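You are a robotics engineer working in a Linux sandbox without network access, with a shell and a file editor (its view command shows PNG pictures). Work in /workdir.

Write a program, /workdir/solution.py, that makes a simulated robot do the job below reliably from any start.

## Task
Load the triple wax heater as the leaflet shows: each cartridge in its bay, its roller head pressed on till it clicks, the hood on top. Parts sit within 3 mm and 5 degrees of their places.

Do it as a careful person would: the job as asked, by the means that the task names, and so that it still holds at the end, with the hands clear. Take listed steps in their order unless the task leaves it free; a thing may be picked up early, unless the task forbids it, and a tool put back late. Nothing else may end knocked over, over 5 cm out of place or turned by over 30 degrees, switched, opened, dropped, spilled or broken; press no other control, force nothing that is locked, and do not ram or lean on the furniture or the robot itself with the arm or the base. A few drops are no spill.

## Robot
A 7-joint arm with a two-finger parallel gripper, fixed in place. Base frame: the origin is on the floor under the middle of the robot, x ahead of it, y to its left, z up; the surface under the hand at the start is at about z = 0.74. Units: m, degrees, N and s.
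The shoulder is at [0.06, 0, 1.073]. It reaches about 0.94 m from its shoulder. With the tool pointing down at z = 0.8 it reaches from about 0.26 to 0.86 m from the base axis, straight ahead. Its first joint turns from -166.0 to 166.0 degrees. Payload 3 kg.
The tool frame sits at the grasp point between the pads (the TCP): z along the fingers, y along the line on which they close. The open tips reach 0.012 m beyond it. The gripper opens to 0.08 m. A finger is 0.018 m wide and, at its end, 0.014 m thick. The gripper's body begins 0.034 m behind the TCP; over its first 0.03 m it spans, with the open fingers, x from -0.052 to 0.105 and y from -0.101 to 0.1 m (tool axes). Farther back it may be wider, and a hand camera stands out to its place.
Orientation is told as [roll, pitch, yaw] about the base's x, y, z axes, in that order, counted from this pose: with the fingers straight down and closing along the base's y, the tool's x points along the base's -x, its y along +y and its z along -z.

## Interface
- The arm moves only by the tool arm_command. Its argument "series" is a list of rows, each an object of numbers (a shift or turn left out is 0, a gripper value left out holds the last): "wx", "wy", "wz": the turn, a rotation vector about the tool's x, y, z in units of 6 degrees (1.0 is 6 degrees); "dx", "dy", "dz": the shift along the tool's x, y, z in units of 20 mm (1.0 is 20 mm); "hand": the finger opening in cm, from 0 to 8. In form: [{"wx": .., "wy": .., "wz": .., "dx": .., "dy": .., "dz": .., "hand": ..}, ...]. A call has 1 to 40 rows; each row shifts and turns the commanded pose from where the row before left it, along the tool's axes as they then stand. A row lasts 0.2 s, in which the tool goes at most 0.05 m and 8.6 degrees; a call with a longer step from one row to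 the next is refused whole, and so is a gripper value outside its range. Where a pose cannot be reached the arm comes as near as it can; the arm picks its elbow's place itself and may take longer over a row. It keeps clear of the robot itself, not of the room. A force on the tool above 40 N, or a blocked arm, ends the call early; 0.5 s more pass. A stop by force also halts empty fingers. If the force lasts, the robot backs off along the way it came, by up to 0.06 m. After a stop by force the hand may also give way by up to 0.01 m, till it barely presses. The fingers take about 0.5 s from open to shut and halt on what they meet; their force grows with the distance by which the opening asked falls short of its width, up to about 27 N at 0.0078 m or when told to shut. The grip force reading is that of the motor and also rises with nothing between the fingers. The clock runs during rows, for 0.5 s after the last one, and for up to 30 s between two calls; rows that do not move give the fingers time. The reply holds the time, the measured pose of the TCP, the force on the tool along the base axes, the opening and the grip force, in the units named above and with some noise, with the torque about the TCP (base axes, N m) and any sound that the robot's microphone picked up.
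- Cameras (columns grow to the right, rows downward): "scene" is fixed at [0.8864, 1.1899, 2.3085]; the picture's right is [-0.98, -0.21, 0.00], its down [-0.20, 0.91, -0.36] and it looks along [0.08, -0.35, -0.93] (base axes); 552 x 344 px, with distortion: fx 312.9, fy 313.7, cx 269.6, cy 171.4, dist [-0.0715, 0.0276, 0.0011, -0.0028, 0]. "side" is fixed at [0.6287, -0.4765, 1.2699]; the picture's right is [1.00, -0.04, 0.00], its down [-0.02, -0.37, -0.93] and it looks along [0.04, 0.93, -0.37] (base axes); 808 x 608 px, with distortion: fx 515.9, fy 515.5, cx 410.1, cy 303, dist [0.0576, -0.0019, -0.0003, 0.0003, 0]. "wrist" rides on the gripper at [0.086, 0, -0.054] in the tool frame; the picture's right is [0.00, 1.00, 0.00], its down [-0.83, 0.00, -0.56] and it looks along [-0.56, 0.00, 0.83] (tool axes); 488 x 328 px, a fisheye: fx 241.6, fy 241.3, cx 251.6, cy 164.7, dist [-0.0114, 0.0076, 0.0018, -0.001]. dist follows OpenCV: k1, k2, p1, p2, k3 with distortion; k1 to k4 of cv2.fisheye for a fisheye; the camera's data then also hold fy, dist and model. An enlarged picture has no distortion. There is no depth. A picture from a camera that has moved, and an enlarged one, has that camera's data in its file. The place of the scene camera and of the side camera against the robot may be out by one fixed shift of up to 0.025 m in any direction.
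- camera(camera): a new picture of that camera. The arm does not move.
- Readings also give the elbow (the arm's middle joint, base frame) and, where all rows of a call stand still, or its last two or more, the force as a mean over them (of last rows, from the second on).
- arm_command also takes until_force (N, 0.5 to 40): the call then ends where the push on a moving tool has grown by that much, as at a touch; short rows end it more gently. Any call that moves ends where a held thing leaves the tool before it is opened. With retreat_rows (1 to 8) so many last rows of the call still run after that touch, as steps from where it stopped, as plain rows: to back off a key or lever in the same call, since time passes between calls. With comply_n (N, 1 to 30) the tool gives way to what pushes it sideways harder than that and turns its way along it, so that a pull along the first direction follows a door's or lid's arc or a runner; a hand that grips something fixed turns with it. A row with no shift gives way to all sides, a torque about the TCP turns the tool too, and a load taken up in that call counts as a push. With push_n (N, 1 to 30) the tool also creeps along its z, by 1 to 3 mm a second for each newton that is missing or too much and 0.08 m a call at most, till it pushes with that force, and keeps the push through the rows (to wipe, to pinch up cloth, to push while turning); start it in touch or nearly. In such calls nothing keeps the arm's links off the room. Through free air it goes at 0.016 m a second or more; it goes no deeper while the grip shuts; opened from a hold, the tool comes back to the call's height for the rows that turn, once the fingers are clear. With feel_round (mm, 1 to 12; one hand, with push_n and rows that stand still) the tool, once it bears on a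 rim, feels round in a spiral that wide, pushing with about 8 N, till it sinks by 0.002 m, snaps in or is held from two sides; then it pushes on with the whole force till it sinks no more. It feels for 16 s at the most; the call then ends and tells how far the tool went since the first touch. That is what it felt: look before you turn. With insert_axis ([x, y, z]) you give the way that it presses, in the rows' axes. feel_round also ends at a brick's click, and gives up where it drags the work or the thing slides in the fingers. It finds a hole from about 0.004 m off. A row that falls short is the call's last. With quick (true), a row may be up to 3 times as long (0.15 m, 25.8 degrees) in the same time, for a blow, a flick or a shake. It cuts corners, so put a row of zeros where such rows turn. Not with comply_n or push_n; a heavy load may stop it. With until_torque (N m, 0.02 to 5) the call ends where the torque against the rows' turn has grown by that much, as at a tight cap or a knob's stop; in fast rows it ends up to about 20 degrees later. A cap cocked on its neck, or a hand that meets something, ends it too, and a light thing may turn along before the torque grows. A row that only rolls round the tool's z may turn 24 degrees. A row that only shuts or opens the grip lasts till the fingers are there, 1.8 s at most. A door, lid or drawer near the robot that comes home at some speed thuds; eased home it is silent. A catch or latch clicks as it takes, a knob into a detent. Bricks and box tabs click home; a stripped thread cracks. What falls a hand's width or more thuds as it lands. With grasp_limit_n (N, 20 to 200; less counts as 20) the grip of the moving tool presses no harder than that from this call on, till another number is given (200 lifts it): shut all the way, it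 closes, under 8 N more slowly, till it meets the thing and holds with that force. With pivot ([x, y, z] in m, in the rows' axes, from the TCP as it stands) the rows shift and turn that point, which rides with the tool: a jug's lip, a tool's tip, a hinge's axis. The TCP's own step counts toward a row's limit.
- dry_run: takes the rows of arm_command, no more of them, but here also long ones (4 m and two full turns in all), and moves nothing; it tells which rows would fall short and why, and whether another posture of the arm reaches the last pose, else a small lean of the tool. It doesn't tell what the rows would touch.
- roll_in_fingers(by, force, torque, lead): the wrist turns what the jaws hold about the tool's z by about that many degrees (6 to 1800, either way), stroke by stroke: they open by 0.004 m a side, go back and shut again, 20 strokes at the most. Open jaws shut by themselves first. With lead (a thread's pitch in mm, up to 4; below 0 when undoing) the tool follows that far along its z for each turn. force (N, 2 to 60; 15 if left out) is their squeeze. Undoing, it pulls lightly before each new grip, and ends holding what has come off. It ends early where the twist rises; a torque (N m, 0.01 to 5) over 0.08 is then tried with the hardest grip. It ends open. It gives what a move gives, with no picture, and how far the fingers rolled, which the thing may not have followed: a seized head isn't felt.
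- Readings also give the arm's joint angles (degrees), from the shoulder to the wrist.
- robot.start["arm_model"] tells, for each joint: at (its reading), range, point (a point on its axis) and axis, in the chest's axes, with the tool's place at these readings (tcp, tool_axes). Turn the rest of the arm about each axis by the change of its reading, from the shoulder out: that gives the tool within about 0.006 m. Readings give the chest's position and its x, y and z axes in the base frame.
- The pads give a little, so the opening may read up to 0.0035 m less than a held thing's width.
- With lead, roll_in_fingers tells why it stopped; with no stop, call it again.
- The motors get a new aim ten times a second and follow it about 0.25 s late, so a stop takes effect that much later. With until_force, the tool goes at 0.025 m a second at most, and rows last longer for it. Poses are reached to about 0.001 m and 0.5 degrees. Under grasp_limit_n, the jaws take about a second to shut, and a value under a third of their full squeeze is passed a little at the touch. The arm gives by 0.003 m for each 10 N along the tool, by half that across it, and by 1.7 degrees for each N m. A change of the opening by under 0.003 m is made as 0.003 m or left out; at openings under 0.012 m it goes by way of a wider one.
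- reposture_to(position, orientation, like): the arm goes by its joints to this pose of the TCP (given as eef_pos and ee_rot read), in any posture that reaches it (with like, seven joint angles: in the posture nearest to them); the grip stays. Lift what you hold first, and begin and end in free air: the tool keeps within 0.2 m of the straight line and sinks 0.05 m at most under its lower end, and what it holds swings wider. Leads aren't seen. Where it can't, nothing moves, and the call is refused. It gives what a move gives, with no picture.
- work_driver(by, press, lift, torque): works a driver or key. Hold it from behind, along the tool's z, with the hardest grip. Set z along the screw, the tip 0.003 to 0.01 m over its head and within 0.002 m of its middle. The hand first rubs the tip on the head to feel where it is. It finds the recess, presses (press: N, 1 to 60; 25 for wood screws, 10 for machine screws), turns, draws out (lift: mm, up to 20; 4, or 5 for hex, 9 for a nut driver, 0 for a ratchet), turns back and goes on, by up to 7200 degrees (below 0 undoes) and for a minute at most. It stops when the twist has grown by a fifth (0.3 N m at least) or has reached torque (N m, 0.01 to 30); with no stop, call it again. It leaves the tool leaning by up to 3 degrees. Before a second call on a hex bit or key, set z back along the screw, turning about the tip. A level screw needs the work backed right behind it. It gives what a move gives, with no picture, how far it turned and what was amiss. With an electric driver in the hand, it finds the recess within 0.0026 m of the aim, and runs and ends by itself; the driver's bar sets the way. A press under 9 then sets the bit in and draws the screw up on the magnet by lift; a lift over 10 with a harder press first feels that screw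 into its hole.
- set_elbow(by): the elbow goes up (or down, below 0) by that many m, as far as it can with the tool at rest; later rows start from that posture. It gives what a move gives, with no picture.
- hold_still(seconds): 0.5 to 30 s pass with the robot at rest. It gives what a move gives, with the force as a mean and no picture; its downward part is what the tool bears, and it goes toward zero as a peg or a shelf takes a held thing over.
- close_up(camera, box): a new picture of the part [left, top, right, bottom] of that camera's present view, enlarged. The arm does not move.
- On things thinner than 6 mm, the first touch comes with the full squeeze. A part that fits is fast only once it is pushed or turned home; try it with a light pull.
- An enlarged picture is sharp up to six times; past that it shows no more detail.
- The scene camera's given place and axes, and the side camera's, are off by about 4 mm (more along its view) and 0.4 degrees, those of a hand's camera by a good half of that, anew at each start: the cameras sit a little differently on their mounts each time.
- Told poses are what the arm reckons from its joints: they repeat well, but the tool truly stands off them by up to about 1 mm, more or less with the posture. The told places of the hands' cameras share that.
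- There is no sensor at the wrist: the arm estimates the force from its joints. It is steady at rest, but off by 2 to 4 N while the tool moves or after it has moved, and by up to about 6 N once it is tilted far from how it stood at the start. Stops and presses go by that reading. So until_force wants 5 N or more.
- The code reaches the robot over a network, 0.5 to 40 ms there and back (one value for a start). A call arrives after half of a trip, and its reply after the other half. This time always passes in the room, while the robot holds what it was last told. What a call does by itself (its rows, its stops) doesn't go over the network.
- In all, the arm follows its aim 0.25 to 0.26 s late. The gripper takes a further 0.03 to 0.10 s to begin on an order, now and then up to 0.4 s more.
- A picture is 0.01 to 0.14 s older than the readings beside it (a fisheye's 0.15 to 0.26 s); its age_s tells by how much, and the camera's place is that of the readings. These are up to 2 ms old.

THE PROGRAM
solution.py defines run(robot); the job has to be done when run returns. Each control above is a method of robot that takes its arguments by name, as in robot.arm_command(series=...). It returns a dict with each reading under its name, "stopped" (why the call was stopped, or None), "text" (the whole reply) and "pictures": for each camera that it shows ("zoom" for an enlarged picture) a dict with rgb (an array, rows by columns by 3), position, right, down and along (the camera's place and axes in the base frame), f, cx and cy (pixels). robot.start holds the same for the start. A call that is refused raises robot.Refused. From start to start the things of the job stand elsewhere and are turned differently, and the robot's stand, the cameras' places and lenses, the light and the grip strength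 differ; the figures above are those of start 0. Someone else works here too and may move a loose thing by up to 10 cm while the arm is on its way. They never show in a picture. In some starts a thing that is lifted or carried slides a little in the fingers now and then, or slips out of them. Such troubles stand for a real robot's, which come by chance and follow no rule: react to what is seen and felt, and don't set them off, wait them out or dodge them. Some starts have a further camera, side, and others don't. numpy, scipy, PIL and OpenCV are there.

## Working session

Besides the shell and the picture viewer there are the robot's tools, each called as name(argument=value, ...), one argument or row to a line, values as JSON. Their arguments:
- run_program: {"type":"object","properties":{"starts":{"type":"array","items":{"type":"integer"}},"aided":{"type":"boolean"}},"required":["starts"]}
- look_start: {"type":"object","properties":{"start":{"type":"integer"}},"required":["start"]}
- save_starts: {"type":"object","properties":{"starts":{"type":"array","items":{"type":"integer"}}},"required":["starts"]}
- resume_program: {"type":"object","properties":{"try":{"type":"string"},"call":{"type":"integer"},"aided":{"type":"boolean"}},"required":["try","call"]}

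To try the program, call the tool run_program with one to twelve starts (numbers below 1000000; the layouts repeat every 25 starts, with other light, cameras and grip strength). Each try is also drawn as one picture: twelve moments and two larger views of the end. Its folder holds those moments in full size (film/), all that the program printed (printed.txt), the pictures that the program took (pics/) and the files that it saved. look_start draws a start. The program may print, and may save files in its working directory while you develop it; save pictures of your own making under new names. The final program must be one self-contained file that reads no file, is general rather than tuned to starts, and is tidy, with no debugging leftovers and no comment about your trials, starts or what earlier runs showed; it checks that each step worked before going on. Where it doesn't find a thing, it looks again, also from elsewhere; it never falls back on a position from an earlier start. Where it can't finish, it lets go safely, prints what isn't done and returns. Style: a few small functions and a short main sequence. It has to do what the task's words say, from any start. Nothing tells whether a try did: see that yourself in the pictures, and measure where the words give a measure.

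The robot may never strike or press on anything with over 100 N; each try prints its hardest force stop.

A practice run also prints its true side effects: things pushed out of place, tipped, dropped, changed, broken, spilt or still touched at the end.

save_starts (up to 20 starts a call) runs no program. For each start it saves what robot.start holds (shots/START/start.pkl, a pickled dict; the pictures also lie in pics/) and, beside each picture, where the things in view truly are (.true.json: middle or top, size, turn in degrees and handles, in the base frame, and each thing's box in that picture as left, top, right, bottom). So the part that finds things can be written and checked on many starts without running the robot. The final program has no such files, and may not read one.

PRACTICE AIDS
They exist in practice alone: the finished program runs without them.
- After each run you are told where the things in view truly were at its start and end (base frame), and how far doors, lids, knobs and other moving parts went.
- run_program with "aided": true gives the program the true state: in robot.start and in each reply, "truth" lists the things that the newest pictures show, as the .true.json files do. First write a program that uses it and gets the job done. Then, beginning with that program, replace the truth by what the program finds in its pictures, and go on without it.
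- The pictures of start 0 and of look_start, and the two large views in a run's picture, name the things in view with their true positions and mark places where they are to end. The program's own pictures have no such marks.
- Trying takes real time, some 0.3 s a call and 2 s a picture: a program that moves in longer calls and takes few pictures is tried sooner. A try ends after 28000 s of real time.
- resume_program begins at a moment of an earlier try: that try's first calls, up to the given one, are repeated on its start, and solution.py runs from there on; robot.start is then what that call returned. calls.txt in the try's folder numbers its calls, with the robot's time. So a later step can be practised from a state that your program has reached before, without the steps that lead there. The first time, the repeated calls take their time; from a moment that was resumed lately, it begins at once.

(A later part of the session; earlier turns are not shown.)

```bash
cd /workdir && cat src/c_plan.py
```

```text
# ---------------------------------------------------------------- planning

HOVER, LIFT = 0.075, 0.04
POINT, SHUT_TIPS = Shape([block(2, 2, -1, 1, UNSEEN)]), Shape([block(18, 29.2, -6, 12.2, UNSEEN)])


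class Kinematics:
    """The arm's model. Joint angles are in degrees, one posture to a row."""

    def __init__(self, start):
        model, chest = start["arm_model"], np.array(start["chest position"])
        self.zero, (self.low, self.high) = np.array(model["at"]), np.array(model["range"]).T
        self.axes, self.points = unit(np.array(model["axis"])), model["point"] + chest
        self.tool = frame(Rotation.from_matrix(np.transpose(model["tool_axes"])).as_matrix(), model["tcp"] + chest)

    def chain(self, joints):
        """The tool's pose, and a point on each joint's axis, and these axes."""
        link, points, axes = np.eye(4), [], []
        for axis, point, angle in zip(self.axes, self.points, np.radians(joints - self.zero).T):
            turned = rotation(angle[:, None] * axis)
            link = link @ frame(turned, point - turned @ point)
            points.append(link[:, :3, :3] @ point + link[:, :3, 3])
            axes.append(link[:, :3, :3] @ axis)
        return link @ self.tool, np.stack(points, 1), np.stack(axes, 1)

    def solve(self, hands, seed=None):
        """Postures for hand poses, with the elbow on top or as in the seed, and the degrees they keep from limits."""
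        heading, yaw = azimuth(hands[:, :3, 3]), hands @ HAND_DOWN
        yaw = np.degrees(np.arctan2(yaw[:, 1, 0] - yaw[:, 0, 1], yaw[:, 0, 0] + yaw[:, 1, 1]))
        joints = np.tile([0.0, 20, 0, 105, 0, 55, 0], (len(hands), 1))
        joints[:, 0], joints[:, 6] = heading, heading - yaw
        if seed is not None:
            joints[:] = seed
        for _ in range(14):
            tool, points, axes = self.chain(joints)
            miss, axes[:, 2] = difference(hands, tool), 0
            slopes = np.concatenate([np.cross(axes, tool[:, None, :3, 3] - points), axes], 2)
            step = np.linalg.solve(slopes @ slopes.swapaxes(1, 2) + 3e-4 * np.eye(7), slopes @ miss[..., None])[..., 0]
            joints = joints + np.degrees(step / np.maximum(abs(step).max(1, keepdims=True) / 0.5, 1))
        if seed is None:
            joints[:, 6] = (joints[:, 6] - self.low[6] + 16) % 360 + self.low[6] - 16
        return joints, np.minimum(joints - self.low, self.high - joints).min(1) * (norm(miss) < 5e-4)


def gaps(poses, shape, things, far=0.05):
    """How far a shape stays from the things at each of its poses, up to far; by separating axes between their boxes."""
    if len(poses) > 8000:
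        return np.concatenate([gaps(half, shape, things, far) for half in np.array_split(poses, 2)])
    result = np.full(len(poses), far)
    own, own_halves = poses[:, None] @ shape.boxes[0], shape.boxes[1]
    for thing in things:
        for box, halves in zip(inverse(thing.pose @ thing.shape.boxes[0]), thing.shape.boxes[1]):
            centres = own[..., :3, 3] @ box[:3, :3].T + box[:3, 3]
            pose, piece = np.nonzero(norm((abs(centres) - halves).clip(0)) - norm(own_halves) < result[:, None])
            sides = (box[:3, :3] @ own[pose, piece, :3, :3]).swapaxes(1, 2)
            crossed = np.cross(sides[:, :, None], np.eye(3)).reshape(-1, 9, 3)
            axes = np.concatenate([sides, sides * 0 + np.eye(3), unit(crossed)], 1)
            apart = (abs(axes @ centres[pose, piece, :, None])[..., 0] - abs(axes) @ halves
                     - (abs(axes @ sides.swapaxes(1, 2)) * own_halves[piece, None]).sum(2))
            np.minimum.at(result, pose, apart.max(1))
    return result


def arm_gaps(kinematics, joints, things):
    """How far the wrist and the forearm stay from the things and the table, up to 5 cm."""
    points = kinematics.chain(joints)[1]
    balls = (points[:, 6], 0.06), (points[:, 5], 0.075), (0.65 * points[:, 5] + 0.35 * points[:, 3], 0.09)
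    return np.min([gaps(frame(position=centre), POINT, things, radius + 0.05).clip(None, centre[:, 2] - TABLE_Z)
                   - radius for centre, radius in balls], 0)


def crowding(gap, least, tight):
    """A cost that is 1 at a tight gap and endless below the least one."""
    return np.where(gap < least, np.inf, (tight / np.maximum(gap, 1e-4)) ** 2)


def lean_costs(hands, limit=72):
    lean = tilt(hands @ HAND_DOWN)
    return np.where(lean < limit, (lean / 60) ** 2, np.inf)


def stance_costs(kinematics, hands, opening, things, costs, strictness=1.0):
    """The costs, plus what speaks against bringing the hand straight down to each pose."""
    shape = hand_shape(opening)
    costs = costs + lean_costs(hands, 80 - 8 * strictness)
    costs += crowding(shape.lowest(hands) - TABLE_Z, 0.002 * (4 * strictness - 3), 0.002)
    for height, least in ((0, 0.0015), (0.02, 0.0015), (0.045, 0.0015), (HOVER, 0.004)):
        live = np.flatnonzero(np.isfinite(costs))
        costs[live] += crowding(gaps(shift(z=height) @ hands[live], shape, things), least * strictness, 0.003)
    for height in (0, HOVER):
        live = np.flatnonzero(np.isfinite(costs))
        if len(live):
            joints, room = kinematics.solve(shift(z=height) @ hands[live])
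            from_straight = np.minimum(joints[:, 3] - 30, joints[:, 5])
            costs[live] += crowding(np.minimum(room, from_straight), 10 * strictness, 12)
            costs[live] += crowding(arm_gaps(kinematics, joints, things), 0.005 * strictness, 0.01)
    return costs


def free_spots(scene, part, count=6):
    """Roomy places near a part, well inside the table and in easy reach; their costs vary once it is much handled."""
    points = np.stack(np.meshgrid(np.arange(-0.6, 0.8, 0.04), np.arange(-0.7, 0.7, 0.04), [TABLE_Z]), -1).reshape(-1, 3)
    reach = norm((points - SHOULDER)[:, :2])
    points = points[(scene.inset(points) > 0.1) & (reach > 0.38) & (reach < 0.68)]
    room = gaps(frame(position=points), POINT, scene.known(part), 0.2)
    costs = crowding(room, 0.04, 0.09) + 2 * norm(points - part.centre) + crowding(scene.inset(points), 0, 0.22)
    costs += RANDOM.random(len(costs)) * max(part.handled - 3, 0) / 2
    best = np.argsort(costs)[:count]
    return points[best], costs[best]


@dataclass(eq=False)
class Move:
    """How a part is to be held (the hand's pose in its frame, width and opening in mm), and where it is to go."""
    part: Part
    grasp: np.ndarray = None
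    width: float = 0.0
    opening: int = 0
    goal: np.ndarray = None
    seats: bool = False
    cost: float = np.inf

    def grip(self):
        return Grip(self.width, self.grasp[None], np.zeros(1))

    def over_goal(self):
        return shift(z=self.part.headroom if self.seats else LIFT) @ self.goal @ self.grasp


def cheapest(moves):
    return min(moves, key=lambda move: move.cost)


def best_goal(kinematics, scene, part, held, opening, goals, seats=False):
    """The cheapest move that brings a part, held by one of the grasps, to the goal that goes with that grasp."""
    costs = stance_costs(kinematics, goals @ held.grasps, opening, scene.known(part), held.costs)
    if not np.isfinite(costs).any():
        return Move(part)
    best = costs.argmin()
    return Move(part, held.grasps[best], held.width, opening, goals[best], seats, costs[best])


def seating(kinematics, scene, part, held, opening):
    """The best move into a part's seat; a hard push wants a nearly upright hand."""
    lean = tilt(held.grasps @ HAND_DOWN)
    chosen = np.flatnonzero(lean < (19 if part.force > 10 else 40)).repeat(2)
    goals, grasps = scene.heater.pose @ part.seat @ ACROSS[np.arange(len(chosen)) % 2], held.grasps[chosen]
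    costs = (held.costs + (lean / 20) ** 2)[chosen]
    costs += crowding(gaps(goals @ grasps, hand_shape(held.width), scene.known(part)), 0.0003, 0.0003)
    return best_goal(kinematics, scene, part, Grip(held.width, grasps, costs), opening, goals, seats=True)


def retaking_costs(kinematics, part, goals, things, costs):
    """The costs, plus what speaks against taking a part up again from each goal: to seat it, or to stand it up."""
    lying, option = tilt(goals) > 45, part.grips[0]
    toward_top = turn("z", np.degrees(np.arctan2(goals[:, 1, 2], goals[:, 0, 2])) + 180) @ turn("y", -33)
    slanted = frame(position=part.shape.centre(goals) + 0.02 * UP) @ toward_top @ HAND_DOWN
    plainest = option.grasps[np.argmin(option.costs + tilt(option.grasps @ HAND_DOWN))]
    from_above = levelled(goals) @ ACROSS[:, None] @ plainest
    ways = [(slanted, 80, lying)] + [(hands, option.width + 20, ~lying) for hands in from_above]
    return np.min([stance_costs(kinematics, hands, opening, things, np.where(applies, costs, np.inf))
                   for hands, opening, applies in ways], 0)


def setting_down(kinematics, scene, part, held, opening):
    """The best move onto a free spot of the table."""
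    stands, costs = (np.array(column) for column in zip(*part.stands, (frame(part.pose[:3, :3]), AS_IT_IS)))
    stands = shift(z=-part.shape.lowest(stands)) @ stands
    hands = stands[:, None] @ held.grasps
    costs = costs[:, None] + held.costs + 9 * abs(hands[..., 2, 1])
    costs += crowding(hand_shape(opening).lowest(hands), 0.0022, 0.002)
    spots, spot_costs = free_spots(scene, part)
    best = np.argsort((costs + lean_costs(hands)).ravel())[:5]
    best, spot, yaw = (index.ravel() for index in np.meshgrid(best, range(len(spots)), np.arange(0, 360, 20)))
    stand, grasp = np.unravel_index(best, costs.shape)
    goals, things = frame(position=spots[spot]) @ turn("z", yaw) @ stands[stand], scene.known(part)
    costs = costs[stand, grasp] + spot_costs[spot] + 0.1 * norm(difference(goals, part.pose)[:, 3:])
    costs += crowding(gaps(goals, part.shape, things), 0.015, 0.02)
    costs = retaking_costs(kinematics, part, goals, things, costs)
    return best_goal(kinematics, scene, part, Grip(held.width, held.grasps[grasp], costs), opening, goals)


def placing(kinematics, scene, part, held, opening, due):
    """The best move for a part held by one of the grasps: into its seat if it is due, or else onto the table."""
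    move = seating(kinematics, scene, part, held, opening) if due and held.width == part.grips[0].width else Move(part)
    if move.cost > held.costs.min() + UPRIGHT:
        move = cheapest([move, setting_down(kinematics, scene, part, held, opening)])
    return move


def reach_costs(kinematics, scene, part, hands, opening, costs, hand):
    """The costs, plus what speaks against reaching for a part in these ways: travel, crowding and earlier mishaps."""
    away = difference(shift(z=HOVER) @ hands, hand)
    costs = costs + 0.1 * norm(away[:, 3:]) + 0.7 * ~is_near(away)
    costs += sum(5 * is_near(difference(hands, mishap) / 2) for mishap in part.mishaps)
    return stance_costs(kinematics, hands, opening, scene.known(part), costs)


def best_pick(kinematics, scene, part, hand, due):
    """The best way to pick a part up and to bring it nearer to its seat."""
    moves = [Move(part)]
    for option, slack in ((option, slack) for option in part.grips for slack in (20, 9)):
        hands, opening = part.pose @ option.grasps, round(option.width + slack)
        live = np.flatnonzero(np.isfinite(lean_costs(hands)) & (abs(hands[:, 2, 1]) < 0.6))
        costs = option.costs[live] + crowding(gaps(hands[live], hand_shape(opening), [part]), 0.002, 0.003)
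        costs = reach_costs(kinematics, scene, part, hands[live], opening, costs, hand)
        if costs.min(initial=np.inf) < cheapest(moves).cost:
            held = Grip(option.width, option.grasps[live[np.isfinite(costs)]], costs[np.isfinite(costs)])
            moves.append(placing(kinematics, scene, part, held, opening, due))
    return cheapest(moves)


def free_share(part, poses, things):
    """For each of its poses, the share of a part's upright grasps that are clear of the things."""
    clear = []
    for option in part.grips:
        shape, hands = hand_shape(option.width + 14), part.pose @ option.grasps
        for grasp in option.grasps[(tilt(hands @ HAND_DOWN) < 25) & (shape.lowest(hands) > TABLE_Z + 0.002)][::13]:
            clear.append(gaps(poses @ grasp, shape, things, 0.005) > 0.004)
    return np.sum(clear, 0) / max(len(clear), 1)


def promising_pushes(scene, part, count=8):
    """The shifts along the table that best begin a part's way to where it can be taken, and their costs."""
    lengths = np.array([0.015, 0.03, 0.05, 0.07, 0.1, 0.13, 0.16, 0.2])
    ways = turn("z", np.arange(0, 360, 15))[:, None, :3, 0] * lengths[:, None]
    goals, things = frame(position=ways.reshape(-1, 3) + 0.003 * UP) @ part.pose, scene.known(part)
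    centres = part.shape.centre(goals)
    overlap = (0.002 - gaps(goals, part.shape, things)).clip(0) + (0.06 - scene.inset(centres)).clip(0)
    costs = 60 * (norm((centres - SHOULDER)[:, :2]) - 0.68).clip(0) - 10 * np.sqrt(free_share(part, goals, things))
    costs = costs.reshape(len(ways), -1) + 200 * overlap.reshape(len(ways), -1).cumsum(1)
    costs += 25 * lengths + 9 * (lengths < 0.02)
    best = np.argsort(costs.min(1))[:count]
    return ways[best, costs[best].argmin(1).clip(None, 3)], costs[best].min(1)


def fingertip_places(scene, part, pushes):
    """For each push a random place of the fingertips, and its cost: behind the part, or on top if it lies flat."""
    count, (body, halves) = len(pushes), part.shape.pieces[0].box
    places = part.centre - RANDOM.uniform(0.015, part.shape.radius + 0.025, (count, 1)) * unit(pushes)
    places[:, 2] = TABLE_Z + RANDOM.choice([0.004, 0.013], count)
    costs = 50 * (places[:, 2] - TABLE_Z) + 8 * (1 - abs(unit(pushes) @ part.pose[:3, :3]).max(1))
    if part not in scene.heads and tilt(part.pose) > 45:
        top = abs(part.pose[2, :3]).argmax()
        spots = RANDOM.uniform(-1, 1, (count // 10, 3)) * (halves - 0.01)
        costs[:len(spots)] = 1 + 20 * norm(spots)
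        spots[:, top] = np.sign(part.pose[2, top]) * (halves[top] + 0.005)
        places[:len(spots)] = apply(part.pose @ body, spots)
    return places, costs


def best_slide(kinematics, scene, part, hand, draws=150000):
    """The best of many random ways to slide a part with shut fingers."""
    (pushes, push_costs), shut = promising_pushes(scene, part), hand_shape(0)
    push = RANDOM.integers(len(pushes), size=draws)
    places, costs = fingertip_places(scene, part, pushes[push])
    hands = frame(rotation(RANDOM.normal(0, [0.5, 0.5, 0], (draws, 3))), places)
    hands = hands @ turn("z", RANDOM.uniform(0, 360, draws)) @ HAND_DOWN @ shift(z=-0.0122)
    hands = shift(z=places[:, 2] - SHUT_TIPS.lowest(hands)) @ hands
    live = abs(gaps(hands, SHUT_TIPS, [part], 0.01) - 0.005) < 0.002
    hands, pushes, costs = hands[live], pushes[push[live]], (costs + push_costs[push] + 2 * lean_costs(hands, 60))[live]
    for above in (0, 0.02):
        costs += crowding(gaps(shift(z=above) @ hands, shut, [part], 0.01), 0.003, 0)
    for share in (0, 0.25, 0.5, 0.75):
        costs += crowding(gaps(frame(position=share * pushes) @ hands, shut, scene.known(part), 0.01), 0.0015, 0.002)
    costs = reach_costs(kinematics, scene, part, hands, 0, costs, hand)
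    goals = frame(position=pushes) @ part.pose
    return best_goal(kinematics, scene, part, Grip(0, inverse(part.pose) @ hands, costs), 0, goals)


def next_move(kinematics, scene, due, hand):
    """A move for the first due part that can be taken; else one that takes a neighbour away, or slides a due part."""
    near = [other for other in scene.known() if isinstance(other, Part) and other not in due and other.handled < 3
            and gaps(other.pose[None], other.shape, due, 0.1)[0] < 0.08]
    near.sort(key=lambda part: part is not scene.hood)
    moves = (best_pick(kinematics, scene, part, hand, part in due) for part in due + near)
    move = next((move for move in moves if move.goal is not None), None)
    return move or cheapest(best_slide(kinematics, scene, part, hand) for part in due)


def is_near(steps):
    return (norm(steps[..., :3]) < 0.02) & (norm(steps[..., 3:]) < 0.2)


def path_through(kinematics, postures, straight):
    """Postures along lines in joint space that ease out and in, spaced so that each step fits in a row.

    If straight, they are bent so that the grasp point keeps to straight lines; None where the arm cannot do so."""
    path, points = [postures[:1]], [kinematics.chain(postures[:1])[0][:, :3, 3]]
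    for start, end in zip(postures, postures[1:]):
        hands = kinematics.chain(np.linspace(start, end, 9))[0]
        steps = difference(hands[1:], hands[:-1])
        count = int(8 * max(norm(steps[:, :3]).max() / 0.028, norm(steps[:, 3:]).max() / 0.09)) + 1
        shares = (1 - np.cos(np.arange(1, count + 1) * np.pi / count)) / 2
        path.append(start + np.outer(shares, end - start))
        points.append(hands[0, :3, 3] + np.outer(shares, hands[-1, :3, 3] - hands[0, :3, 3]))
    path = np.vstack(path)
    if not straight:
        return path
    path, room = kinematics.solve(frame(kinematics.chain(path)[0][:, :3, :3], np.vstack(points)), path)
    return path if room.min() > 3 and abs(np.diff(path, axis=0)).max() < 16 else None


def paths(kinematics, joints, ends, loaded):
    """Paths between two poses of the hand, direct or by way of higher and nearer ones, each with the height it adds.

    A load may keep to straight lines, and one that is far out may be drawn in before it is raised."""
    postures = np.vstack([kinematics.solve(ends[:1], joints)[0], kinematics.solve(ends[1:])[0]])
    outward = (ends[:, :3, 3] - SHOULDER) * [1, 1, 0]
    ways, detours = [(0, postures)], [(1, [0, 1]), (0.55, [0, 1])]
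    if loaded and norm(outward[0]) > 0.7:
        detours += [(0.67, [0, 1]), (0.67, [0, 0, 1])]
    for rise, (reach, by_ends) in product((0, 0.04, 0.09, 0.15, 0.24), detours):
        vias = (frame(position=-unit(outward) * (norm(outward) - reach).clip(0)[:, None]) @ ends)[by_ends]
        vias[-2:, 2, 3] = ends[:, 2, 3].max() + rise
        vias, room = kinematics.solve(vias, postures[by_ends])
        if room.min() > 0:
            ways.append((rise, np.insert(postures, 1, vias, 0)))
    for (rise, way), straight in product(ways, {False, loaded}):
        path = path_through(kinematics, way, straight)
        if path is not None:
            yield rise, path


def fall_risk(scene, shape, poses):
    """For each pose, from 0 to 1: how easily a part that fell from there would end off the table or out of reach."""
    centres = shape.centre(poses)
    margin = np.minimum(scene.inset(centres), 0.87 - norm((centres - SHOULDER)[:, :2]))
    return np.exp(-margin.clip(0) / (0.02 + 0.25 * (shape.lowest(poses) - TABLE_Z).clip(0)))


def routes(kinematics, scene, joints, ends, opening, held):
    """Hand paths between two poses that are clear of all things, best first."""
    things, found = scene.known(held and held.part), []
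    for rise, path in paths(kinematics, joints, ends, held is not None):
        hands, cost = kinematics.chain(path)[0], len(path) / 30 + 3 * rise
        loads, gap = [(hand_shape(opening), hands)], arm_gaps(kinematics, path, things)
        if held:
            loads.append((held.part.shape, hands @ inverse(held.grasp)))
            cost += fall_risk(scene, *loads[1]).sum() / 2
        for shape, poses in loads:
            gap = np.min([gap, gaps(poses, shape, things), shape.lowest(poses) - TABLE_Z], 0)
        if gap.min() > min(0.012, 0.7 * gap[0], 0.7 * gap[-1]) or gap.min() == gap[0]:
            found.append((cost + crowding(gap.clip(0.003), 0, 0.012).sum() / 3, hands))
    return [hands for _, hands in sorted(found, key=lambda route: route[0])]
```

```bash
cd /workdir && cat src/d_act.py
```

```text
# ---------------------------------------------------------------- the arm


class Surprise(Exception):
    """Something is not as planned; the things named have to be found anew."""

    def __init__(self, what, *lost):
        super().__init__(what)
        self.lost = lost


def station(heading, reach, height, spin):
    """A pose of the hand, pointing down, by its place round the shoulder."""
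    return shift(*SHOULDER) @ turn("z", heading) @ shift(reach, 0, height) @ turn("z", spin) @ HAND_DOWN


class Arm:
    """Moves the robot, and keeps its last reading and the move for which it holds a part."""

    def __init__(self, robot):
        self.robot, self.reading, self.kinematics, self.held = robot, robot.start, Kinematics(robot.start), None
        self.lens, self.heard_click = robot.start["pictures"]["wrist"], False
        self.camera_place = inverse(self.pose) @ camera_pose(self.lens)

    @property
    def pose(self):
        turned = Rotation.from_euler("xyz", self.reading["ee_rot"], degrees=True).as_matrix()
        return frame(turned, self.reading["eef_pos"]) @ HAND_DOWN

    @property
    def opening(self):
        return round(1000 * self.reading["grip_width"])

    def rows(self, hands):
        steps = inverse(np.concatenate([self.pose[None], hands[:-1]])) @ hands
        values = np.c_[steps[:, :3, 3] / 0.02, np.degrees(rotation_vector(steps[:, :3, :3])) / 6]
        return [dict(zip(("dx", "dy", "dz", "wx", "wy", "wz"), map(float, row))) for row in values]

    def command(self, rows, **options):
        """Run rows; true if they were stopped early."""
        for first in range(0, len(rows), 40):
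            self.reading = self.robot.arm_command(series=rows[first:first + 40], **options)
            self.heard_click |= "snap" in self.reading["text"]
            if self.held and ("left the tool" in str(self.reading["stopped"]) or self.opening < self.held.width / 2):
                part, self.held = self.held.part, None
                raise Surprise(f"the {part.name} slipped out of the fingers", part)
            if self.reading["stopped"]:
                return True
        return False

    def grip(self, opening):
        if abs(self.opening - opening) > 2:
            self.command([{"hand": min(opening, 80) / 10}])

    def line(self, goal, until_force=9, stride=0.015):
        """Go straight to a pose, slowly and only until a touch if a force is given; returns how far it stays short."""
        step = difference(goal, self.pose)
        count = int(max(norm(step[:3]) / stride, norm(step[3:]) / 0.07)) + 1
        hands = nudged(self.pose, np.outer(np.r_[np.linspace(0, 1, count + 1)[1:], 1], step))
        self.command(self.rows(hands), **({"until_force": until_force} if until_force else {}))
        return norm(difference(goal, self.pose)[:3])

    def rise(self, height=HOVER):
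        self.line(shift(z=height) @ self.pose, None)

    def feel_round(self):
        self.command([{}] * 5, push_n=7, feel_round=5, insert_axis=(-UP @ self.pose[:3, :3]).tolist())

    def can_follow(self, hands):
        sparse = hands[::-max(2, len(hands) // 30 + 1)][::-1]
        try:
            return "every row is in reach" in self.robot.dry_run(series=self.rows(sparse))["text"]
        except self.robot.Refused:
            return False

    def route(self, scene, goal):
        """Poses that lead to a goal through free air, or None."""
        ends = np.array([self.pose, goal])
        found = routes(self.kinematics, scene, self.reading["joint angles"], ends, self.opening, self.held)
        return next((hands for hands in found if self.can_follow(hands[1:])), None)

    def unwind(self):
        """Rise high above the table and take up an easy posture."""
        self.rise(max(1.1 - self.pose[2, 3], 0))
        heading = float(azimuth(self.pose[:3, 3]))
        hand = station(heading, 0.45, 1.15, 0)
        if self.pose[2, 3] > 1.03:
            with suppress(self.robot.Refused):
                self.reading = self.robot.reposture_to(position=hand[:3, 3].tolist(), orientation=[0, 0, heading],
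                                                       like=self.kinematics.solve(hand[None])[0][0].tolist())

    def travel(self, scene, goal):
        if abs(self.reading["joint angles"][2]) > 35 and self.reading["joint angles"][1] > 10:
            self.reading = self.robot.set_elbow(by=0.3)
        hands = self.route(scene, goal)
        if hands is None:
            self.unwind()
            hands = self.route(scene, goal)
        if hands is None:
            raise Surprise("the arm has no clear way")
        if self.command(self.rows(hands[[*range(1, len(hands)), -1]])) or not is_near(difference(goal, self.pose)):
            raise Surprise("the arm was held up on its way")

    def view(self, scene, thing=None):
        """A picture of the wrist camera; enlarged round a thing if one is given, or None if that is out of sight."""
        if thing is None:
            reply = self.robot.camera(camera="wrist")
        else:
            box = self.box_round(thing, self.pose)
            if box is None:
                return None
            reply = self.robot.close_up(camera="wrist", box=box)
        picture = next(iter(reply["pictures"].values()))
        if scene.balance is None:
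            scene.set_balance(picture["rgb"])
        return View(picture, Thing("hand", hand_shape(self.opening), self.pose), scene)

    def box_round(self, thing, hand):
        local = apply(inverse(hand @ self.camera_place), thing.centre[None])[0]
        angle, (height, width) = np.arctan2(norm(local[:2]), local[2]), self.lens["rgb"].shape[:2]
        pixel = [self.lens["cx"], self.lens["cy"]] + self.lens["f"] * angle * unit(local[:2])
        if angle > 0.91 or not 15 < pixel[1] < height - 50 or norm(local) > 0.75:
            return None
        half = np.clip(self.lens["f"] * (thing.shape.radius + 0.025) / norm(local), 30, 160)
        return [int(edge) for edge in np.r_[pixel - half, pixel + half].clip(0, [width, height] * 2)]


# ---------------------------------------------------------------- looking

STATIONS = ((46, 0.68, 1.12, -90), (24, 0.5, 1.15, 0), (-18, 0.5, 1.15, 0), (-38, 0.66, 1.12, 90))
OTHER_STATIONS = ((36, 0.6, 1.18, -70), (10, 0.58, 1.2, 0), (-6, 0.42, 1.12, 0), (-30, 0.58, 1.18, 70))
SLIDES = np.arange(0, 0.03, 0.007)


def table_heading(picture):
    """The azimuth of the table's middle, from a picture of the scene camera."""
    v, u = np.mgrid[:picture["rgb"].shape[0], :picture["rgb"].shape[1]]
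    camera = camera_pose(picture)
    rays = np.dstack([u - picture["cx"], v - picture["cy"], u * 0 + picture["f"]]) @ camera[:3, :3].T
    points = camera[:3, 3] + rays * (TABLE_Z - camera[2, 3]) / rays[..., 2:]
    patches, _ = ndimage.label(table_pixels(picture["rgb"]) & (norm(points[..., :2]) < 1.2))
    return azimuth(points[patches == np.bincount(patches.ravel())[1:].argmax() + 1].mean(0))


def find_roughly(scene, views):
    """Find all things in whole pictures, beginning where they were last seen. Returns those that are newly found."""
    for thing in scene.known():
        pose, quality = fitted(thing, thing.pose, views)
        thing.pose = pose if sum(quality) > 0.8 * sum(thing.quality) else None
    lost = [thing for thing in scene.things if thing.pose is None]
    for thing in lost:
        pose, thing.quality = find(thing, views, likely_spots(thing, views), 3, 4 * thing.shape.flat)
        thing.pose, thing.views = pose if sum(thing.quality) > 0.5 else None, views
        if thing is scene.heater and thing.pose is not None and not scene.calibrated:
            calibrate(scene, [thing], views, far_out=True)
    return [thing for thing in lost if thing.pose is not None and thing not in scene.fixtures]


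def find_closely(scene, things, wide_views):
    """Settle the poses of things by their close-ups, and the first time the camera's place as well."""
    for thing in things:
        spot = apply(thing.pose, probes(thing.shape, thing.shape.colours[0])[0]).mean(0)
        known = fitted(thing, thing.pose, thing.views)
        fits = [known] if sum(known[1]) > 1.6 else [known, find(thing, thing.views, [spot], 8, 8)]
        thing.pose, quality = max(fits, key=lambda fit: sum(fit[1]))
        if sum(quality) < 0.8:
            thing.pose = None
        elif thing is scene.heater:
            thing.pose = thing.pose @ turn("z", 180 * (label_side(thing) < 0))
            thing.views = thing.views + wide_views
    if not scene.calibrated and scene.heater.pose is not None:
        calibrate(scene, [thing for thing in things if thing.pose is not None], wide_views)
        scene.calibrated = True
    for thing in scene.known():
        if thing in scene.fixtures:
            thing.pose = refine(thing, thing.pose, wide_views, (12, 8, 6, 4, 3))
        thing.quality = match(thing, thing.pose, wide_views)


def look_from_both_sides(arm, scene, thing):
    """Two more close-ups of a thing that lies off to a side."""
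    reach = np.clip(norm((thing.centre - SHOULDER)[:2]), 0.4, 0.68)
    for spin in (-70, 70):
        arm.travel(scene, station(azimuth(thing.centre), reach, 1.12, spin))
        thing.views += filter(None, [arm.view(scene, thing)])


def survey(arm, scene, stations):
    """Look the table over from above: whole pictures on the way out, close-ups of what was missing on the way back."""
    heading = table_heading(arm.robot.start["pictures"]["scene"])
    hands = [station(heading + side, *place) @ turn("y", 3.5) for side, *place in stations]
    hands = hands[::1 if azimuth(arm.pose[:3, 3]) > heading else -1]
    views = []
    arm.grip(80)
    for hand in hands:
        arm.travel(scene, hand)
        views.append(arm.view(scene))
    if scene.outline is None:
        scene.map_table(views)
    found = find_roughly(scene, views)
    for thing in found:
        thing.views = []
    for hand in hands[::-1]:
        in_sight = [thing for thing in found if arm.box_round(thing, hand)]
        if in_sight:
            arm.travel(scene, hand)
        for thing in in_sight:
            thing.views += filter(None, [arm.view(scene, thing)])
    for thing in found:
        if len(thing.views) < 3:
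            look_from_both_sides(arm, scene, thing)
    find_closely(scene, [thing for thing in found if thing.views], views)
    for thing in scene.things:
        thing.views = []
    scene.in_doubt = False


def look(arm, scene, part):
    """A whole picture and, if it is in sight, a close-up of a part."""
    return list(filter(None, [arm.view(scene), arm.view(scene, part)]))


def check_surroundings(scene, part, view):
    """Make sure that the things round a part are still there. Each of them may raise the alarm once."""
    for thing in scene.known(part):
        in_sight = norm(thing.centre - part.centre) < 0.3 and view.project(thing.centre)[2]
        if in_sight and not thing.missed and match(thing, thing.pose, [view])[0] < -0.2:
            thing.missed = True
            raise Surprise(f"the {thing.name} has moved", thing)


def is_fair(fit, shaded=False):
    """Whether close views do show a thing where it was fitted. Colours count for little in the hand's shadow."""
    return sum(fit[1]) > (0.65 if shaded else 1.05) and fit[1][1] > 0.6


def accept(thing, fit, shaded=False):
    """Take over a fit that is up to the thing's standard. Each refusal eases that, as the picture may just be poor."""
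    if not is_fair(fit, shaded) or fit[1][1] < thing.standard:
        thing.standard -= 0.04
        raise Surprise(f"the {thing.name} is not as expected", thing)
    thing.pose = fit[0]


def look_at_loose(arm, scene, part):
    """Measure a loose part. One view tells its distance poorly, so it is put on the table or a board if that fits."""
    views = look(arm, scene, part)
    check_surroundings(scene, part, views[0])
    free = improved(part, part.pose, views, 8)
    on_board = part.shape.lowest(part.pose) + part.shape.lowest(free[0]) > 2 * TABLE_Z + BOARD
    pose = levelled(part.pose) if tilt(part.pose) < 12 else free[0]
    pose = shift(z=TABLE_Z + BOARD * on_board - part.shape.lowest(pose)) @ pose
    resting = improved(part, pose, views, 16, tether(pose, frame(position=part.shape.centre(pose)), RESTING))
    raised = part.shape.lowest(part.pose) > TABLE_Z + 0.025
    accept(part, free if raised or merit(resting) < merit(free) - 0.06 else resting)


def look_at_held(arm, scene, move):
    """Measure how the held part sits in the fingers, and the heater if it is to go there.

    The part may have slid down, or turned. The camera tells a turn poorly, so that has to fit clearly better."""
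    part, hand = move.part, arm.pose
    part.pose = hand @ inverse(move.grasp)
    views = look(arm, scene, part)
    fits = [fitted(part, pose, views, tether(pose, hand, UNTURNED)) for pose in shift(z=-SLIDES) @ part.pose]
    play = BY_KNOB if part is scene.hood else IN_FINGERS
    fits.append(improved(part, part.pose, views, 25, tether(part.pose, hand, play)))
    doubts = np.r_[0.03 * (SLIDES > 0), 0.03 if part in scene.heads else 0.08]
    accept(part, fits[np.argmax(list(map(merit, fits)) - doubts)], shaded=True)
    move.grasp = inverse(part.pose) @ hand
    if move.seats and arm.opening < move.width - 4:
        raise Surprise(f"the {part.name} has slid so far that it hangs by its top")
    if move.seats:
        accept(scene.heater, improved(scene.heater, scene.heater.pose, views, 3), shaded=True)
        move.goal = seat_near(scene, part)


def seat_near(scene, part):
    """The part's seat, facing the way that the part does."""
    return max(scene.heater.pose @ part.seat @ ACROSS, key=lambda seat: seat[:3, 0] @ part.pose[:3, 0])


# ---------------------------------------------------------------- handling


def approach(arm, scene, due):
    """Bring the hand over the part that is to move next; returns the move once a look from there bears it out."""
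    move = next_move(arm.kinematics, scene, due, arm.pose)
    for _ in range(5):
        part, expected = move.part, move.part.pose
        if move.goal is None:
            raise Surprise(f"there is no way to take the {part.name}", part)
        arm.grip(move.opening)
        part.mishaps.append(expected @ move.grasp)
        arm.travel(scene, shift(z=HOVER) @ expected @ move.grasp)
        part.mishaps.pop()
        look_at_loose(arm, scene, part)
        if move.width > 0 or not is_near(5 * difference(part.pose, expected)):
            move = next_move(arm.kinematics, scene, due, arm.pose)
        stays = move.part is part and move.goal is not None
        if stays and is_near(difference(shift(z=HOVER) @ part.pose @ move.grasp, arm.pose)):
            return move
    raise Surprise(f"no grasp of the {part.name} holds up to a look", part)


def slide(arm, move):
    """Slide a part along with the shut fingers, which stand behind it or bear on its top."""
    if SHUT_TIPS.lowest(arm.pose) > move.part.centre[2] + 0.008:
        arm.line(shift(z=-0.012) @ arm.pose, 6)
        arm.line(shift(z=-0.0025) @ arm.pose, None)
    way = difference(move.goal, move.part.pose)
    arm.line(nudged(arm.pose, way), 15)
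    arm.line(nudged(arm.pose, -0.005 * unit(way)))


def take(arm, move):
    """Lower the hand round the part, shut it, and lift the part; or slide the part, if that is the move."""
    part, hand = move.part, move.part.pose @ move.grasp
    part.mishaps.append(hand)
    arm.grip(move.opening)
    arm.line(shift(z=0.05) @ hand, None)
    if arm.line(hand) > 0.004:
        raise Surprise(f"the hand met something on its way down to the {part.name}", part)
    part.handled += 1
    if move.width == 0:
        slide(arm, move)
        raise Surprise(f"the {part.name} has been slid aside", part)
    arm.grip(0)
    if not -5 < arm.opening - move.width < 3 or arm.line(shift(z=0.02) @ hand, 7) > 0.005:
        arm.line(hand)
        arm.grip(move.opening)
        raise Surprise(f"the {part.name} does not come up as planned", part)
    part.mishaps.pop()
    arm.held = move
    arm.rise(LIFT - 0.02)


def carry(arm, scene, due):
    """Bring the held part over its goal, which is chosen anew if it no longer suits how the part is held."""
    for _ in range(4):
        move = arm.held
        arm.travel(scene, move.over_goal())
        look_at_held(arm, scene, move)
        held, things = move.grip(), scene.known(move.part)
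        cost = stance_costs(arm.kinematics, move.goal @ held.grasps, move.opening, things, held.costs, 0.5)[0]
        if np.isfinite(cost) and is_near(difference(move.over_goal(), arm.pose)):
            return move
        if not np.isfinite(cost):
            other = placing(arm.kinematics, scene, move.part, held, move.opening, move.part in due)
            arm.held = move if other.goal is None else other
    raise Surprise(f"there is no way to place the {move.part.name}")


def let_go(arm, opening):
    """Take the load off the hand, open it and rise."""
    arm.held = None
    if arm.reading["force"][2] > 6:
        arm.rise((arm.reading["force"][2] - 3) / 2000)
    arm.grip(opening)
    arm.rise()


def set_down(arm, move):
    hand = move.goal @ move.grasp
    arm.line(shift(z=0.03) @ hand, None)
    arm.line(shift(z=0.004) @ hand)
    arm.line(shift(z=-0.0005) @ hand, 6, stride=0.002)
    let_go(arm, move.opening)
    move.part.pose = levelled(move.goal) if tilt(move.goal) < 45 else move.goal


def line_up(arm, scene, move, twist):
    """Bring the held part just over its seat, by sight; returns the pose that the hand has once the part is home."""
    part, over = move.part, shift(z=move.part.depth + 0.007)
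    for _ in range(3):
        if arm.line(over @ move.goal @ move.grasp) > 0.012:
            raise Surprise(f"the {part.name} met something on its way down", scene.heater)
        look_at_held(arm, scene, move)
        if norm(difference(over @ move.goal, part.pose) * [1, 1, 0.3, 0.05, 0.05, 0.05]) < 0.002:
            break
    hand = move.goal @ turn("z", twist) @ move.grasp
    arm.line(over @ hand)
    return hand


def push(arm, part, hand):
    """Push down toward a pose, and as far beyond as the arm gives; returns how far the hand stays above it."""
    arm.line(shift(z=-0.002 - part.force / 2600) @ hand, part.force, stride=0.0028)
    return arm.pose[2, 3] - hand[2, 3]


def push_home(arm, scene, move):
    """Push the held part into its seat. If it lands on the rim, feel round for the seat; failing that, look again."""
    part = move.part
    for twist in (0, 0.7, -0.7):
        hand = line_up(arm, scene, move, twist)
        proud = push(arm, part, hand)
        if proud > part.depth - part.bite:
            arm.feel_round()
            proud = push(arm, part, shift(z=hand[2, 3] - arm.pose[2, 3]) @ arm.pose)
        if proud < part.depth - part.bite and norm(difference(arm.pose, hand)[:2]) < 0.008:
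            let_go(arm, move.opening)
            part.pose = shift(z=proud) @ move.goal
            return
        arm.rise(0.01 + max(arm.reading["force"][2], 0) / 2000)
    raise Surprise(f"the {part.name} does not go into its seat")


def is_started(scene, part):
    """Whether a part has gone so far into its seat that it is to be pressed, and no longer pulled."""
    off = difference(part.pose, seat_near(scene, part))
    return norm(off[:2]) < 0.006 and norm(off[3:]) < 0.25 and off[2] < part.depth - 0.002


def square(arm, scene, part):
    """Set upright a cartridge that leans in the mouth of its bay, by shutting the fingers on its ends."""
    seat = seat_near(scene, part)
    hands = shift(z=part.pose[2, 3] - seat[2, 3] + 0.092) @ seat @ ENDWISE @ HAND_DOWN
    hand = hands[arm.kinematics.solve(hands)[1].argmax()]
    arm.grip(80)
    arm.travel(scene, shift(z=LIFT) @ hand)
    arm.line(hand)
    arm.grip(0)
    arm.line(shift(z=-0.02) @ hand, 20)
    let_go(arm, 70)
    part.pose = shift(z=part.pose[2, 3] - seat[2, 3]) @ seat


def press(arm, scene, part):
    """Press on a part's top with the fingertips; returns how far it then stands above its seat."""
    seat = seat_near(scene, part)
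    top = seat @ shift(z=part.shape.highest(np.eye(4)) + 0.0122) @ ACROSS @ HAND_DOWN
    hand = min(top, key=lambda hand: norm(difference(hand, arm.pose)[3:]))
    arm.grip(0)
    arm.travel(scene, shift(z=part.depth + 0.02) @ hand)
    arm.line(shift(z=-0.015) @ hand, 34, stride=0.0024)
    proud = arm.pose[2, 3] - hand[2, 3]
    arm.rise()
    part.pose = shift(z=proud) @ seat
    return proud


def looks_home(arm, scene, part):
    """Whether the pictures show a part right down in its seat; a fainter match will do if it was felt there."""
    if not arm.box_round(part, arm.pose):
        return False
    views = look(arm, scene, part)
    accept(scene.heater, improved(scene.heater, scene.heater.pose, views, 3), shaded=True)
    seat = seat_near(scene, part)
    fit = improved(part, seat, views, 8, tether(seat, seat, IN_SEAT))
    felt_home = abs(part.pose[2, 3] - seat[2, 3]) < 0.002
    return (is_fair(fit) or felt_home and fit[1][1] > 0.45) and abs(fit[0][2, 3] - seat[2, 3]) < 0.0022


def press_home(arm, scene, part):
    """Press a started part down; false if it sticks. If it gives way but misses its seat, it has to be found anew."""
    height = part.pose[2, 3]
    for _ in range(3):
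        proud = press(arm, scene, part)
        if abs(proud) < 0.0025:
            return True
        if proud > 0.035:
            square(arm, scene, part)
    if proud < 0 or abs(height - part.pose[2, 3]) > 0.004:
        raise Surprise(f"the {part.name} does not press home", part)
    return False


def settle(arm, scene, part):
    """Make sure that a part which has gone into its seat is home, a head with its click, by pressing it if need be."""
    home = looks_home(arm, scene, part) and (arm.heard_click or part not in scene.heads)
    home = home or part is not scene.hood and press_home(arm, scene, part)
    if home:
        scene.mount_on_heater(part)
        arm.heard_click = False
    return home


def recover(arm, scene):
    """Get the hand free and empty: a held part is set down on a free spot, or else where it is."""
    move = arm.held
    with suppress(Surprise, arm.robot.Refused):
        arm.rise()
        if move:
            move.part.pose = arm.pose @ inverse(move.grasp)
            safe = setting_down(arm.kinematics, scene, move.part, move.grip(), move.opening)
            if safe.goal is not None:
                arm.travel(scene, shift(z=HOVER) @ safe.goal @ move.grasp)
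    if arm.held:
        arm.held = None
        arm.line(shift(z=TABLE_Z - 0.01 - move.part.shape.lowest(arm.pose @ inverse(move.grasp))) @ arm.pose, 6)
        let_go(arm, move.opening)
    if move:
        move.part.pose = None


def advance(arm, scene, due):
    """One step toward getting the due parts into their seats; true once one of them is home."""
    if scene.in_doubt:
        survey(arm, scene, STATIONS)
    if any(thing.pose is None for thing in due + [scene.heater]):
        survey(arm, scene, OTHER_STATIONS)
    found = [part for part in due if part.pose is not None]
    if not found or scene.heater.pose is None:
        raise Surprise("not all that is needed is in sight")
    if any(is_started(scene, part) and settle(arm, scene, part) for part in found):
        return True
    take(arm, approach(arm, scene, sorted(found, key=lambda part: not part.handled)))
    move = carry(arm, scene, found)
    if move.seats:
        push_home(arm, scene, move)
    else:
        set_down(arm, move)
    return False


def install_one(arm, scene, due):
    """Get one of the due parts home, or give up in the end. After a surprise, get free and look round again."""
    for _ in range(24):
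        try:
            if advance(arm, scene, due):
                return True
        except (Surprise, ValueError, arm.robot.Refused) as surprise:
            print(f"Looking again: {surprise}.")
            recover(arm, scene)
            scene.in_doubt = True
            for thing in getattr(surprise, "lost", ()):
                thing.pose = None
    return False


def run(robot):
    arm, scene = Arm(robot), Scene()
    for group in (scene.cartridges,) * 3 + (scene.heads,) * 3 + ([scene.hood],):
        if not install_one(arm, scene, [part for part in group if part in scene.things]):
            break
    arm.rise()
    left = [thing.name for thing in scene.things if isinstance(thing, Part)]
    print(f"Not installed: {', '.join(left)}." if left else "The heater is loaded.")
```

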